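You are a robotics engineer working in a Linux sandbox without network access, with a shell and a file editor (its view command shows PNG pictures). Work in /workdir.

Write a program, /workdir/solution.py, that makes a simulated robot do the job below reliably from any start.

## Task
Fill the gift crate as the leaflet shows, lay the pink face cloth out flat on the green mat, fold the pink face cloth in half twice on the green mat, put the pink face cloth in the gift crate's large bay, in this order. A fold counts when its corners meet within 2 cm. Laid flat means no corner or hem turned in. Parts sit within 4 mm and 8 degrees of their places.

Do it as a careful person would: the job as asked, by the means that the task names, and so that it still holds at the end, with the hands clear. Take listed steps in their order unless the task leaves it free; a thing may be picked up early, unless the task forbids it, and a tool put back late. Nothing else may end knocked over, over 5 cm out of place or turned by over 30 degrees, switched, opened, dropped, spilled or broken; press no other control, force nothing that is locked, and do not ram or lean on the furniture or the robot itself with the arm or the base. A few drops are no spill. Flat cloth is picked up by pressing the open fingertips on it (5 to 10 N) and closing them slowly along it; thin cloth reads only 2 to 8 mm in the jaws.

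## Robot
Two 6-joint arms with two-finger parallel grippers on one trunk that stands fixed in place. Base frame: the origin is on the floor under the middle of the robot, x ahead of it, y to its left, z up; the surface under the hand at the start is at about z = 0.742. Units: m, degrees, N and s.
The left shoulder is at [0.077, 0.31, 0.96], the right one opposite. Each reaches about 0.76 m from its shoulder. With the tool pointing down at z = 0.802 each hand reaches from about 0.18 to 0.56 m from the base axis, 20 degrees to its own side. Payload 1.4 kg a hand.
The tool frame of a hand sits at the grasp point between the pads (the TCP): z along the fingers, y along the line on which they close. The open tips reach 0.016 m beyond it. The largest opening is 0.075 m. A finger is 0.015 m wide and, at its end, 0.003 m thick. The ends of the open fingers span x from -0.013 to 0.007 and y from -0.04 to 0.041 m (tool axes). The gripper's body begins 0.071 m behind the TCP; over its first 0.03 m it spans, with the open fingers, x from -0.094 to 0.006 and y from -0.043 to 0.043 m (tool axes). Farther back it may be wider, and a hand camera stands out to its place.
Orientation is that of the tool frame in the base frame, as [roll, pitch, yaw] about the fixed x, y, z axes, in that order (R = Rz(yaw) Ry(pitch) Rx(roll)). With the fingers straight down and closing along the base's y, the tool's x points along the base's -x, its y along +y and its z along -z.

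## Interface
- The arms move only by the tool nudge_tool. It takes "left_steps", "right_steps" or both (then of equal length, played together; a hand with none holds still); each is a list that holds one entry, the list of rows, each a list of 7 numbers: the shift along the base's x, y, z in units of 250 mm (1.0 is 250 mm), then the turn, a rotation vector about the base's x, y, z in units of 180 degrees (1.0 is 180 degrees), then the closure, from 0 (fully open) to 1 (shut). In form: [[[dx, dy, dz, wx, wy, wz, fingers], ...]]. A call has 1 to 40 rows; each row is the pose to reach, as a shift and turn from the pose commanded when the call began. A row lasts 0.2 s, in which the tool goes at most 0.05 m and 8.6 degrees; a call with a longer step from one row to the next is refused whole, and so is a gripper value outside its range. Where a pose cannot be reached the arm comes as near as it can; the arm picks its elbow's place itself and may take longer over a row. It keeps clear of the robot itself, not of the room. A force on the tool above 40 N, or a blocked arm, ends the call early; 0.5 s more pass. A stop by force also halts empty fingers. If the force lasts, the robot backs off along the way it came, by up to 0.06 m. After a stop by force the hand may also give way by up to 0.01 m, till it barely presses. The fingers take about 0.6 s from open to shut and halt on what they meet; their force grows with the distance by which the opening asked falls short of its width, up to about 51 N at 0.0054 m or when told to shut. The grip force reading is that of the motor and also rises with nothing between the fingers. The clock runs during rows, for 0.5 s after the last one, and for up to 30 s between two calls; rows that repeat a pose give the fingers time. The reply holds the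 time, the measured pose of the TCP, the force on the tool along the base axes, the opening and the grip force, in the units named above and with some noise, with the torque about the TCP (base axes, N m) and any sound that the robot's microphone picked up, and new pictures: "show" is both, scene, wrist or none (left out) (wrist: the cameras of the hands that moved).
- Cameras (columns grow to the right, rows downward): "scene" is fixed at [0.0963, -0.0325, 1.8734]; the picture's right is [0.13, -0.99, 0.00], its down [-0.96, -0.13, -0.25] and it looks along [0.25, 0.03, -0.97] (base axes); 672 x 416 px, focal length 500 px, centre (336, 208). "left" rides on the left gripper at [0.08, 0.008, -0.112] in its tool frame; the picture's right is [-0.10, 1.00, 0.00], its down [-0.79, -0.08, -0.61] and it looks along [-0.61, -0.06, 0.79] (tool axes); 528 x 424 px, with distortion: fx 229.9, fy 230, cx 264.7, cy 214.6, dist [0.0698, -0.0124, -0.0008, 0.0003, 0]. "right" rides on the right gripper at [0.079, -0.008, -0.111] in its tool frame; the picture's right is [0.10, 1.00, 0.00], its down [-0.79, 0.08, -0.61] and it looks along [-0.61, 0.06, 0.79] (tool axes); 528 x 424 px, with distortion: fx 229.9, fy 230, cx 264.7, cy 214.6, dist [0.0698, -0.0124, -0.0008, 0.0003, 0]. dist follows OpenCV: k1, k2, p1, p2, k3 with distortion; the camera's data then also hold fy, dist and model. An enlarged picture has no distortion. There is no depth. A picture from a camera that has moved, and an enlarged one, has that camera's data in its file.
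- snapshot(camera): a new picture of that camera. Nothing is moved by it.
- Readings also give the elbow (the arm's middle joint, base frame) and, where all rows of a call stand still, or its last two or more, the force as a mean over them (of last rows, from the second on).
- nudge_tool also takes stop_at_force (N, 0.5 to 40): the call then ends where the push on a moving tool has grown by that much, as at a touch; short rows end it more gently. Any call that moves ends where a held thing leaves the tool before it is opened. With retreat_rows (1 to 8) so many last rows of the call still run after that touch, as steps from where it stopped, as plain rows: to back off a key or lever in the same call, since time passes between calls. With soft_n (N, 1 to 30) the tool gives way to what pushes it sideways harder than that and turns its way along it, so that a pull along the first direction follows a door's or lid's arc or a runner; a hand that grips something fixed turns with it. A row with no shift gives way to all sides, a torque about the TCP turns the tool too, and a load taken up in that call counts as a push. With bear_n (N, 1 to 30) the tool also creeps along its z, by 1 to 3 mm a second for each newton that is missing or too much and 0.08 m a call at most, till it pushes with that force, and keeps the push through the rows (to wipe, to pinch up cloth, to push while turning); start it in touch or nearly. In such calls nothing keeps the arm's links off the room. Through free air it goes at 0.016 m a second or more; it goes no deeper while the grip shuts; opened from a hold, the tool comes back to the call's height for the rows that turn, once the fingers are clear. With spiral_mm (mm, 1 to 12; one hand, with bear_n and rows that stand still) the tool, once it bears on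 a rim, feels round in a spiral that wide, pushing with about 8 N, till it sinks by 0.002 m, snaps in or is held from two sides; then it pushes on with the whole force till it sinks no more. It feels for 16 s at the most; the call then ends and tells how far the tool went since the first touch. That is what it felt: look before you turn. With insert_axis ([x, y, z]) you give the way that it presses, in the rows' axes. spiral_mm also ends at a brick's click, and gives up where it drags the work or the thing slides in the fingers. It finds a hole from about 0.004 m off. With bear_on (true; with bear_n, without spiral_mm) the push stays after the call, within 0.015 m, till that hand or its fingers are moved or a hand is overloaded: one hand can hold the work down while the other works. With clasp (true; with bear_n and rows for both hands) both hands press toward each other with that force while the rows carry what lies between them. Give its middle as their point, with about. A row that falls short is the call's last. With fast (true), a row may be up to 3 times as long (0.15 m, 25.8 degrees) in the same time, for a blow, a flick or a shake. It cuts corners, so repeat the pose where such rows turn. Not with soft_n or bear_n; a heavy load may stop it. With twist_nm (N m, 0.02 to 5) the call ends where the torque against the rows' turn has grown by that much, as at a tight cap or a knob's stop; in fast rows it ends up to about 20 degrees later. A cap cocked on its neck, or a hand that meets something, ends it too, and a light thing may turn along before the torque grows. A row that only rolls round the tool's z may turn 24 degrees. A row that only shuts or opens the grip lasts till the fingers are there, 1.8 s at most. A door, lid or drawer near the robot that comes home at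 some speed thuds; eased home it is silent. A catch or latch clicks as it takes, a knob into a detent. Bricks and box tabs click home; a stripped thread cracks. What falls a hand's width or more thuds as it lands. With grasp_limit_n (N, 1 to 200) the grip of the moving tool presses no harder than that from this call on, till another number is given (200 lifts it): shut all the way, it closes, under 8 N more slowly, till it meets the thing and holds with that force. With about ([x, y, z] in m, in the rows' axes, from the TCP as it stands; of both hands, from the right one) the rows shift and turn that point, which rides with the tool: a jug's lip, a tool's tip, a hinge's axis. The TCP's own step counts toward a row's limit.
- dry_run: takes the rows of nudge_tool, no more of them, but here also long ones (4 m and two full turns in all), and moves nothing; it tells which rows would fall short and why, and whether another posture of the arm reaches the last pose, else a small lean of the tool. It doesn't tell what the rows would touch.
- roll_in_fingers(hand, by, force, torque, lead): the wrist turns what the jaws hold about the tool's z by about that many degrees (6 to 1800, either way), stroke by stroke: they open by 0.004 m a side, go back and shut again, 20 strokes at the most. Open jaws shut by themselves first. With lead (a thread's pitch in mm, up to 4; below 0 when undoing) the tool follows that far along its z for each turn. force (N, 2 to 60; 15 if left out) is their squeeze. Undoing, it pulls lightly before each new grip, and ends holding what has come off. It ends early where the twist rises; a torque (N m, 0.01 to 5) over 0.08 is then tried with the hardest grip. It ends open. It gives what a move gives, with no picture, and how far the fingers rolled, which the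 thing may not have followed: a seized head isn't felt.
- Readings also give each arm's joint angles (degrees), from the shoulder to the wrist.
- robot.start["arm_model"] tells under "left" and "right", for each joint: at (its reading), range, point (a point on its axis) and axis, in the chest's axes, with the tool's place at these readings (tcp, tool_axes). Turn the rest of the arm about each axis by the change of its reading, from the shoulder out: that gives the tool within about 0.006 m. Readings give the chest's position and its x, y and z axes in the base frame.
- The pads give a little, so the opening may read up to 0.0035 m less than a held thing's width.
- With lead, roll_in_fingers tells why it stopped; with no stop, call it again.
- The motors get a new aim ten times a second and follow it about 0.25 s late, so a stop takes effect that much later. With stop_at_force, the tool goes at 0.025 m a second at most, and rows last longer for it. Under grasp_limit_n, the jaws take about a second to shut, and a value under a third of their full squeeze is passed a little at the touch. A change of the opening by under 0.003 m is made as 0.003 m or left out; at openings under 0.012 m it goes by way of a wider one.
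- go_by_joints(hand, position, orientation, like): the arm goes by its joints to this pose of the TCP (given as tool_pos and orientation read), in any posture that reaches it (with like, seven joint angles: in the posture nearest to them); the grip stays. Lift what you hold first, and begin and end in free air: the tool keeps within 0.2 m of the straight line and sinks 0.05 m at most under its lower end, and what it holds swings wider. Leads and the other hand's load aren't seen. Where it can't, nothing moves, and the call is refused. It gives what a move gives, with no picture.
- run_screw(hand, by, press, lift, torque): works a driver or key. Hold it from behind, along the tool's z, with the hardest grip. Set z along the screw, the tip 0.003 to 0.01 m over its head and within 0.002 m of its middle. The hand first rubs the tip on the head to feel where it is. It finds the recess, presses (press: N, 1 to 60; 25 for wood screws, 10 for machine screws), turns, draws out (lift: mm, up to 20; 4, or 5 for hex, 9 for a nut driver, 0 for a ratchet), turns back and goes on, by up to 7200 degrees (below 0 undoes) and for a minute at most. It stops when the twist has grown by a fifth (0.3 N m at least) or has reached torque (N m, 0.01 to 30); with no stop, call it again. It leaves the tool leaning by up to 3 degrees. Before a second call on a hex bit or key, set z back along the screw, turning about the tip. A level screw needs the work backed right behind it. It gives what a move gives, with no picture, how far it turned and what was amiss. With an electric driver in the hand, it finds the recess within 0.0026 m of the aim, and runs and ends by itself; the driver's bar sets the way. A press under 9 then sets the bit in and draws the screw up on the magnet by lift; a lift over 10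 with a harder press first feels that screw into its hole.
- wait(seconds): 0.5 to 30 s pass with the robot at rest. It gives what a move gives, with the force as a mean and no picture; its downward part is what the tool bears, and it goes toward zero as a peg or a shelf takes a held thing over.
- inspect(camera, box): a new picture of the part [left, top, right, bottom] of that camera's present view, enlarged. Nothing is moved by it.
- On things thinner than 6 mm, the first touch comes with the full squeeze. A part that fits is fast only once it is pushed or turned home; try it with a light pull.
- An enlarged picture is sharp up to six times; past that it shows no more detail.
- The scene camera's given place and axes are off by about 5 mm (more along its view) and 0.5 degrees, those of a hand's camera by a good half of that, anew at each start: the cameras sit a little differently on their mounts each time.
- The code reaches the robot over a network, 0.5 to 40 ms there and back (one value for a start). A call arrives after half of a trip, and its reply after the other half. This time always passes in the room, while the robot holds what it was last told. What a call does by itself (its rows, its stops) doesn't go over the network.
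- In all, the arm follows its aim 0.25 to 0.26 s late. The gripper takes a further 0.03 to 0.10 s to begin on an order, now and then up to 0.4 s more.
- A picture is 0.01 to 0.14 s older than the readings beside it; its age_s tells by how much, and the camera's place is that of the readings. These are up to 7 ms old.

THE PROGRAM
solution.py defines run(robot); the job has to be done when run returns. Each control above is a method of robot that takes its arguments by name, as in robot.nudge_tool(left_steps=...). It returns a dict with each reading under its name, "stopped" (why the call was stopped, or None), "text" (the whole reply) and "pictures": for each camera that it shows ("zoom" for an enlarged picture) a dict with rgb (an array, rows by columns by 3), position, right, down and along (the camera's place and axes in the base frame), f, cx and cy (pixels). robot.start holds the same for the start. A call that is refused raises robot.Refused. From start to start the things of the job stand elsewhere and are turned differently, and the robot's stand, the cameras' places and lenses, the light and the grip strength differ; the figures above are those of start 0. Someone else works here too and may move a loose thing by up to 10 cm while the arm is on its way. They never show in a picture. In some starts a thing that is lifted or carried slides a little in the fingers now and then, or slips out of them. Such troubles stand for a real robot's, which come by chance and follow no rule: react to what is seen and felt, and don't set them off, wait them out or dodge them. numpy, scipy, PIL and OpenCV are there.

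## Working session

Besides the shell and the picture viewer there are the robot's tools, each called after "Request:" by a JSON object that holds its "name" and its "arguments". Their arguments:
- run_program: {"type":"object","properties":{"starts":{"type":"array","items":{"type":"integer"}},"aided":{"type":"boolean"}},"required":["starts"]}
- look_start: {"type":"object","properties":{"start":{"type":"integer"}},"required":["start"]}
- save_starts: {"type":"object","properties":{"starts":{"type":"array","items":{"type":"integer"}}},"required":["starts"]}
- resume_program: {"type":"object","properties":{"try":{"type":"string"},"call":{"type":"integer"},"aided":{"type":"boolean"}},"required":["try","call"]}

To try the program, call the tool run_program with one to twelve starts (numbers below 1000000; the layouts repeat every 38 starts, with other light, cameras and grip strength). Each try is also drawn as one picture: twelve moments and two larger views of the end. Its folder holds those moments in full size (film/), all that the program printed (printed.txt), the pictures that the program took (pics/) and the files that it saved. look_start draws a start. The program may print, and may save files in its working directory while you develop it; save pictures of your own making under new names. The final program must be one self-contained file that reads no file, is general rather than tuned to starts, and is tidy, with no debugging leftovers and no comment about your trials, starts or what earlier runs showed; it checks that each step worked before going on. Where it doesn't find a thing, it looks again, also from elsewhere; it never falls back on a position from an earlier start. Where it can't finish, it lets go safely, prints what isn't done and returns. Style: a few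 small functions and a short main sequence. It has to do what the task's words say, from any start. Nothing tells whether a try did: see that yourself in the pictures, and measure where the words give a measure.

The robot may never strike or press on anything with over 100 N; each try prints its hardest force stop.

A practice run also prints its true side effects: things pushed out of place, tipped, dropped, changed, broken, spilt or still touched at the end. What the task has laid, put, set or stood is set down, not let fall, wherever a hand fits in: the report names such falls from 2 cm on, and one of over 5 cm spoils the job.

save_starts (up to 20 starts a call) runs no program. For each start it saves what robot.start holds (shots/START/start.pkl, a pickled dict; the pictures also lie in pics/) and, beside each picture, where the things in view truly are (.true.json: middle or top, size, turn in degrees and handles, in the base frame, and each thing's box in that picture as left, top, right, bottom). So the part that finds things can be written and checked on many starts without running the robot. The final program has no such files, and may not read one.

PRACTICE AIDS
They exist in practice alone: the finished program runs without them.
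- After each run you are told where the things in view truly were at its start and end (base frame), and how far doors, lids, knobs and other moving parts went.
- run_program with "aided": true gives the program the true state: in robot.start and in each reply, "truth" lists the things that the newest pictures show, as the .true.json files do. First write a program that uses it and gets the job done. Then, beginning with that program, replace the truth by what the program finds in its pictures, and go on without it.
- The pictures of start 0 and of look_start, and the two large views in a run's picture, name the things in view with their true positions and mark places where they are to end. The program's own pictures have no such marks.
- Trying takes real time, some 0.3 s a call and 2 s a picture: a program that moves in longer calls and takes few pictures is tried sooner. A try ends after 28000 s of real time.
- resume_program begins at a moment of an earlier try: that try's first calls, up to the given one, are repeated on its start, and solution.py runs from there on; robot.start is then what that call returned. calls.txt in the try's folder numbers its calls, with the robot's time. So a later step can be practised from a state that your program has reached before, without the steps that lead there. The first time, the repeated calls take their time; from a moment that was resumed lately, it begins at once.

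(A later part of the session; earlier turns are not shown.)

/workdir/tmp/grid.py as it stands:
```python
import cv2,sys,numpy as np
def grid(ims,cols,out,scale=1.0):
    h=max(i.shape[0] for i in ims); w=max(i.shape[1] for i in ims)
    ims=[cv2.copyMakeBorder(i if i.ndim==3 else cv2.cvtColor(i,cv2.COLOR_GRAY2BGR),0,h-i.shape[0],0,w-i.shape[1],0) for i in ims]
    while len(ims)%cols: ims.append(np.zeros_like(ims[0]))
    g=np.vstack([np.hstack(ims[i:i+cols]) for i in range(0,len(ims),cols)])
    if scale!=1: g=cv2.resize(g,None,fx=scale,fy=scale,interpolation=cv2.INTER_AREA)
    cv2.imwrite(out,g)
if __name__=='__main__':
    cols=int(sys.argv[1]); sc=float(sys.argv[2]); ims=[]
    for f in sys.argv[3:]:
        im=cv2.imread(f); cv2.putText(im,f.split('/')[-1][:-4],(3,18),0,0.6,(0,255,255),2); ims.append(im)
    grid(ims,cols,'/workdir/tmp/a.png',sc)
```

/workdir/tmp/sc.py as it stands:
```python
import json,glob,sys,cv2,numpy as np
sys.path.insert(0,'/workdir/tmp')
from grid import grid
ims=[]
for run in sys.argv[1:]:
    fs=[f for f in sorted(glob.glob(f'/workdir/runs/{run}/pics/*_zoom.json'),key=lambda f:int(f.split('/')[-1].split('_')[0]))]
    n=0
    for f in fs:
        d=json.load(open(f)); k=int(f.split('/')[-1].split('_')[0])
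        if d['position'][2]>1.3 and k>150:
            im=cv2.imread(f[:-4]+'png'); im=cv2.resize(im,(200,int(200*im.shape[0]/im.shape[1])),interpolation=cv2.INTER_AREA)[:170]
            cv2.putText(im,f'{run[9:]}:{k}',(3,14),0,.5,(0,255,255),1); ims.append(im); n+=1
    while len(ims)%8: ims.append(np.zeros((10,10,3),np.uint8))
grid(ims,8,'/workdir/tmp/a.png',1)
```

View /workdir/tmp/b.png

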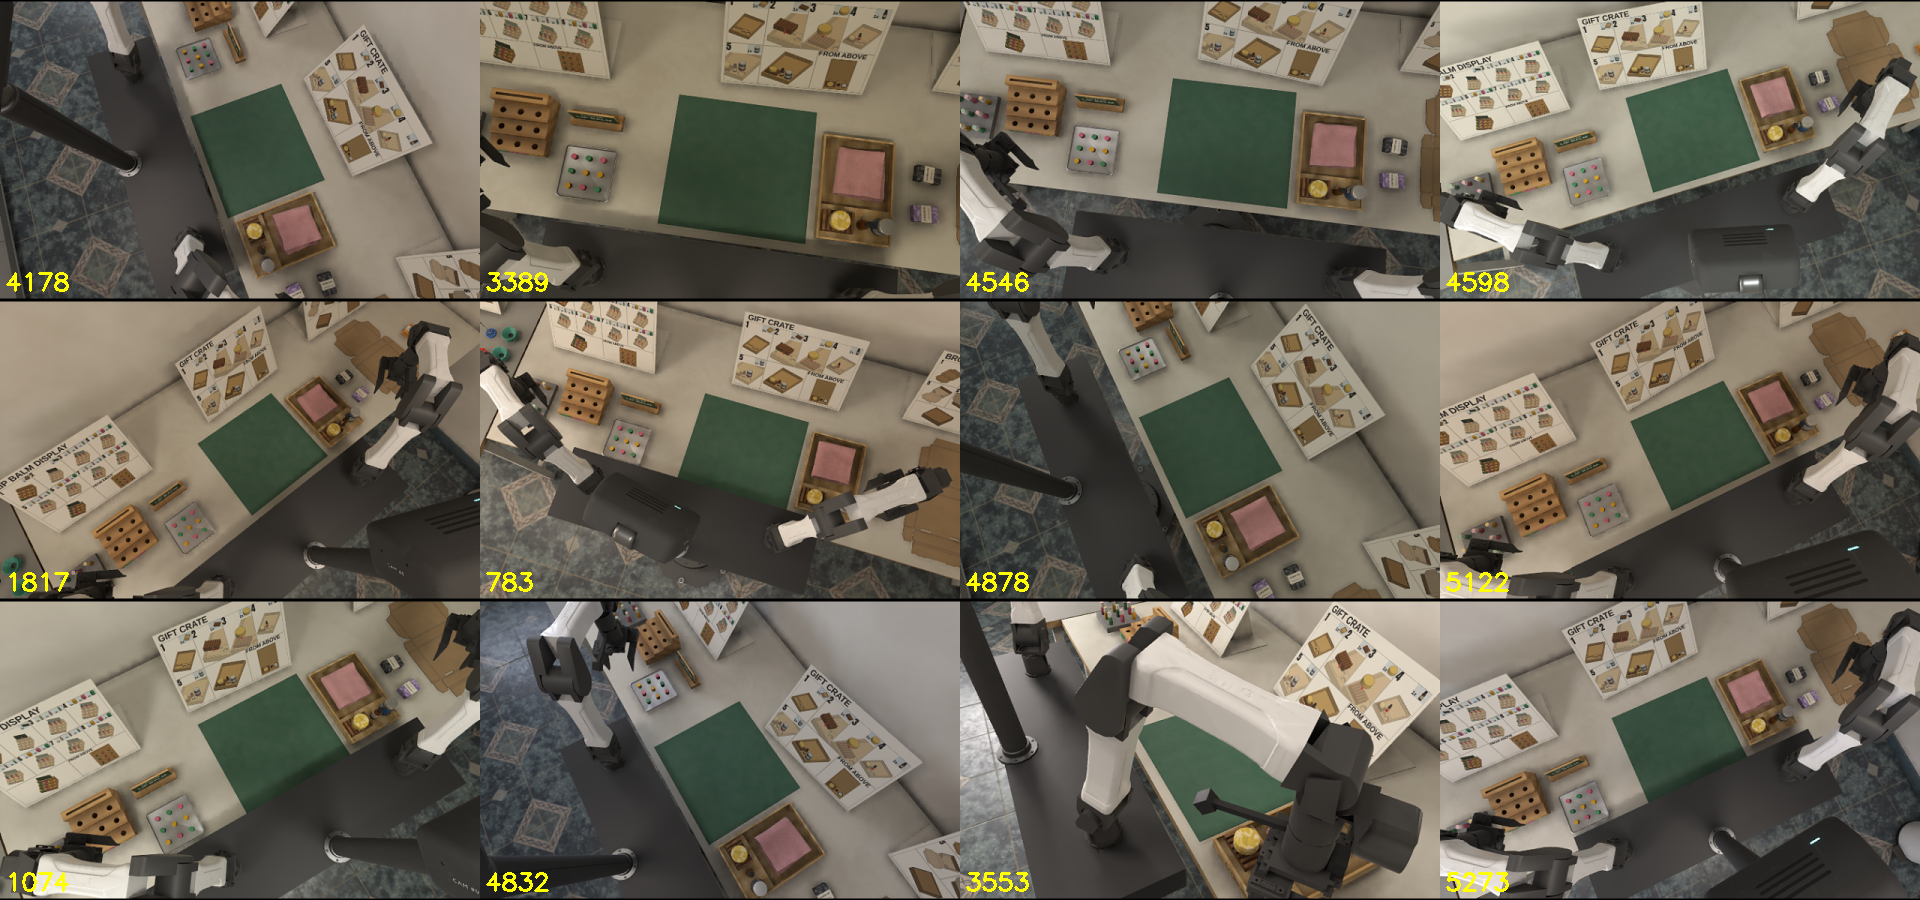

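```bash
cd /workdir && python3 tmp/sc.py 065_start4178 065_start3389 065_start1817 065_start783 065_start5122 065_start1074 065_start4832 065_start3553 065_start5273 && cp tmp/a.png tmp/c.png && python3 tmp/sc.py 065_start4546 065_start4598 065_start4878; python3 -c "
import cv2
for f in 'ac': print(cv2.imread(f'/workdir/tmp/{f}.png').shape)"
```

```text
(1722, 1600, 3)
(2337, 1600, 3)
```

View /workdir/tmp/c.png

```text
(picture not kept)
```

View /workdir/tmp/a.png

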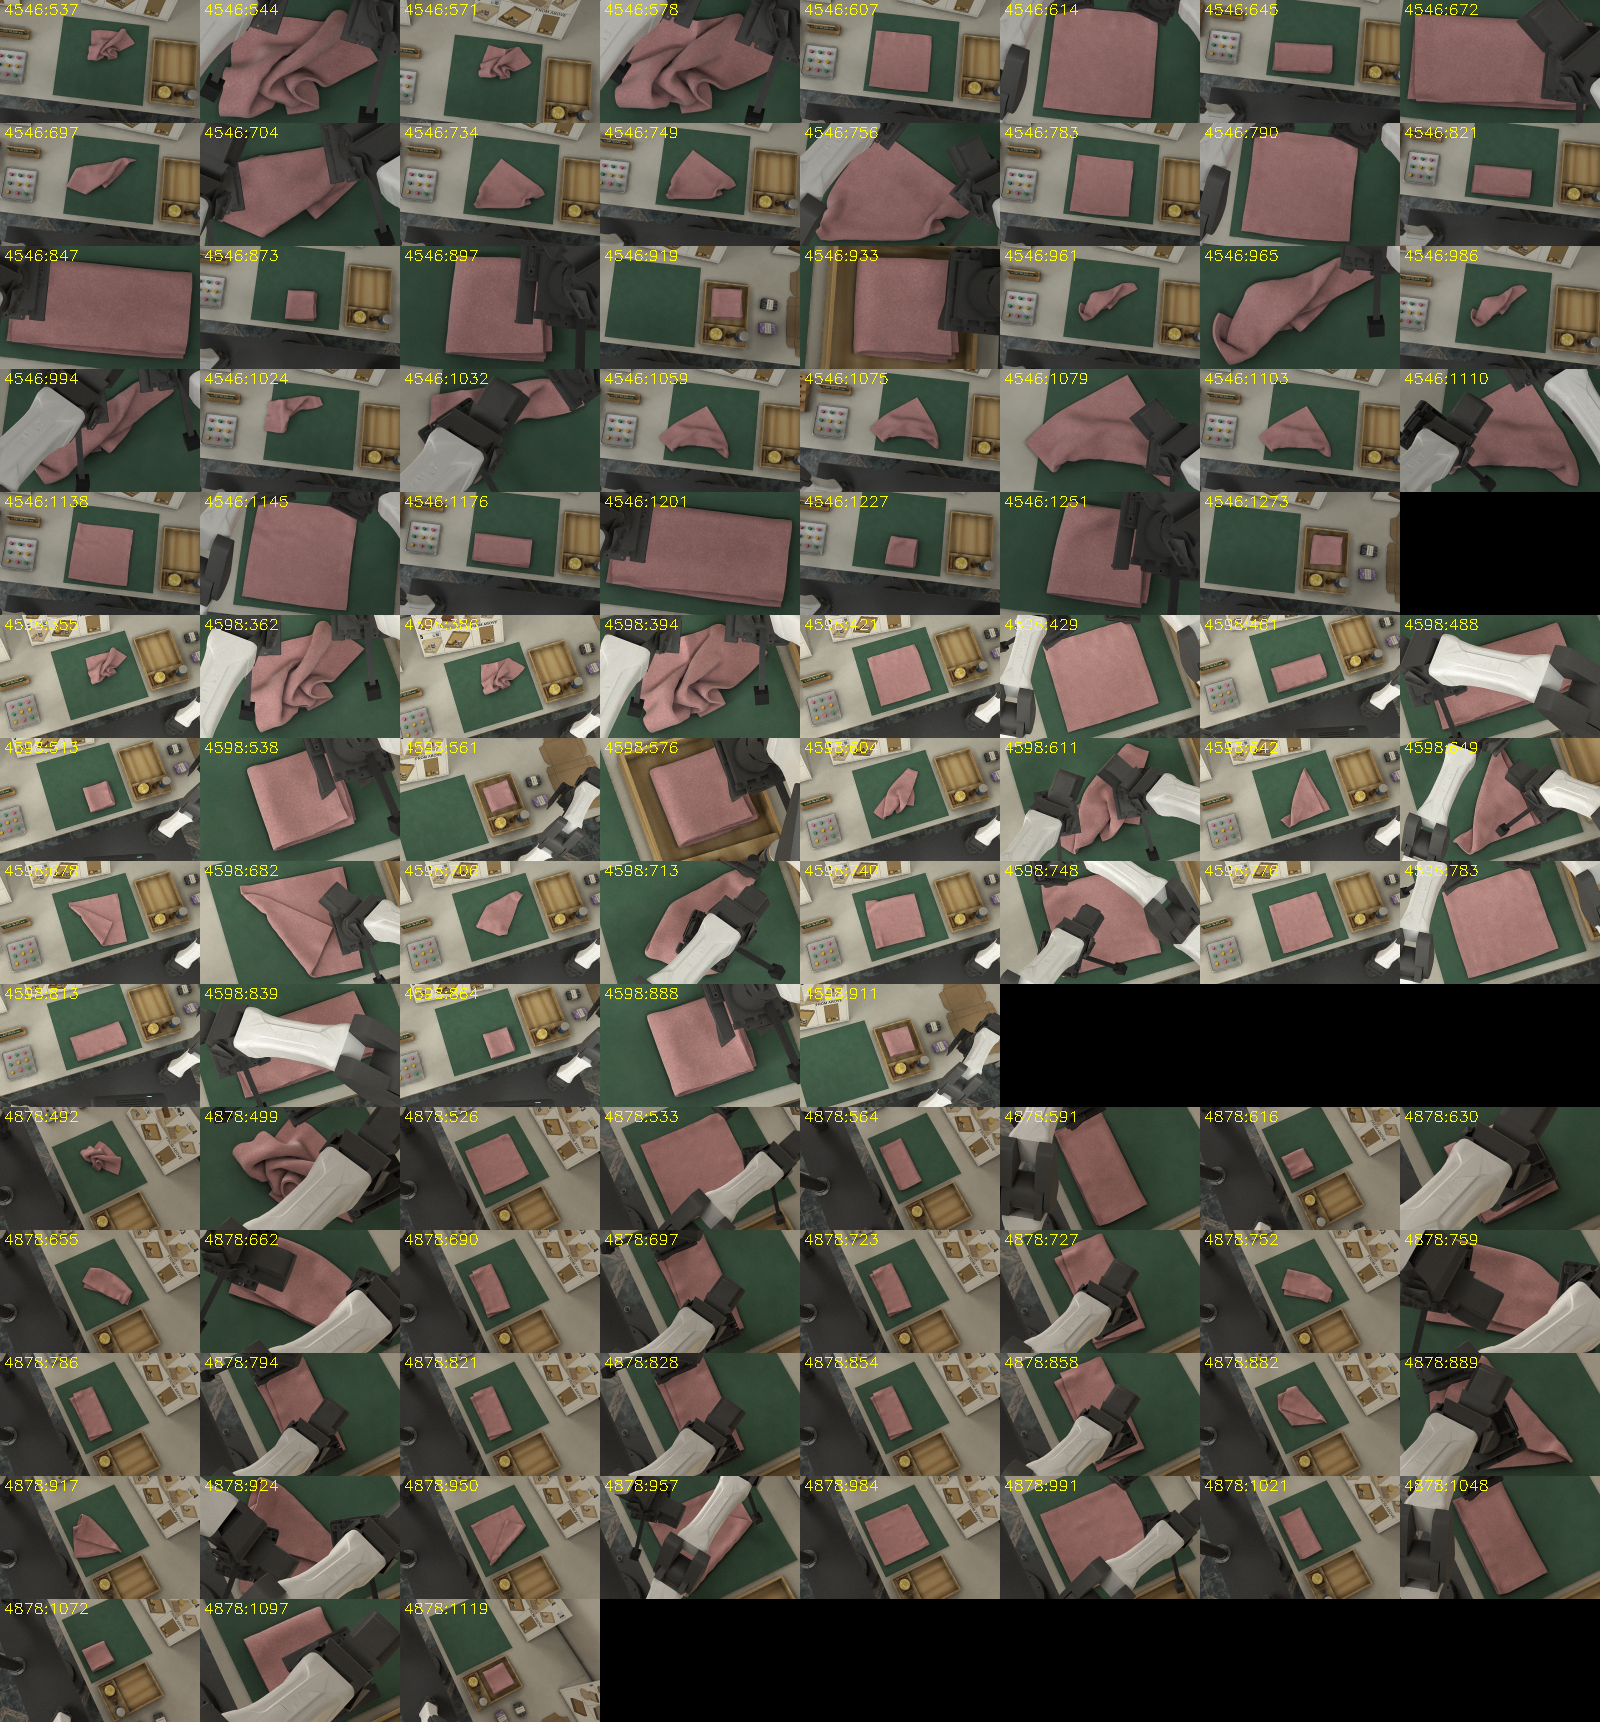

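```bash
cd /workdir && cat runs/065_*/calls.txt | awk '{$1="";$2="";$3="";print}' | sort | uniq -c | sort -rn | head; python3 - <<'E'
import json,glob,cv2,numpy as np
rows=[]
for s,end in ((4546,537),(4878,492),(1074,473),(3553,399),(4832,367),(5273,377),(4598,355),(783,343)):
    fs=[f for f in sorted(glob.glob(f'runs/065_start{s}/pics/*_zoom.png'),key=lambda f:int(f.split('/')[-1].split('_')[0])) if 40<int(f.split('/')[-1].split('_')[0])<end]
    print(s,len(fs))
    idx=np.linspace(0,len(fs)-1,24).astype(int); ims=[]
    for i in idx:
        im=cv2.resize(cv2.imread(fs[i]),(158,122),interpolation=cv2.INTER_AREA); cv2.putText(im,f"{s}:{fs[i].split('/')[-1].split('_')[0]}",(2,12),0,.42,(0,255,255),1); ims.append(im)
    rows+= [np.hstack(ims[:12]),np.hstack(ims[12:])]
cv2.imwrite('tmp/b.png',np.vstack(rows))
E
```

```text
   3736    nudge_tool
   2297    inspect
   2052    wait
4546 127
4878 117
1074 116
3553 92
4832 77
5273 78
4598 71
783 67
```

View /workdir/tmp/b.png

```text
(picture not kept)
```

```bash
cd /workdir && cmp solution.py runs/065_start5273/solution.py && echo "identical to the tested file"; grep -n -E "^import|^from" solution.py; grep -n -i -E "open\(|pickle|truth|imwrite|imread|np\.load|TODO|debug|trial" solution.py; grep -n "print(" solution.py
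```

```text
identical to the tested file
2:import itertools
3:from dataclasses import dataclass, field, replace
5:import cv2
6:import numpy as np
7:from scipy import ndimage
8:from scipy.spatial.transform import Rotation
2264:            print(f"Not done: {'; '.join(name for name, _ in steps[number:])} ({trouble}).")
```

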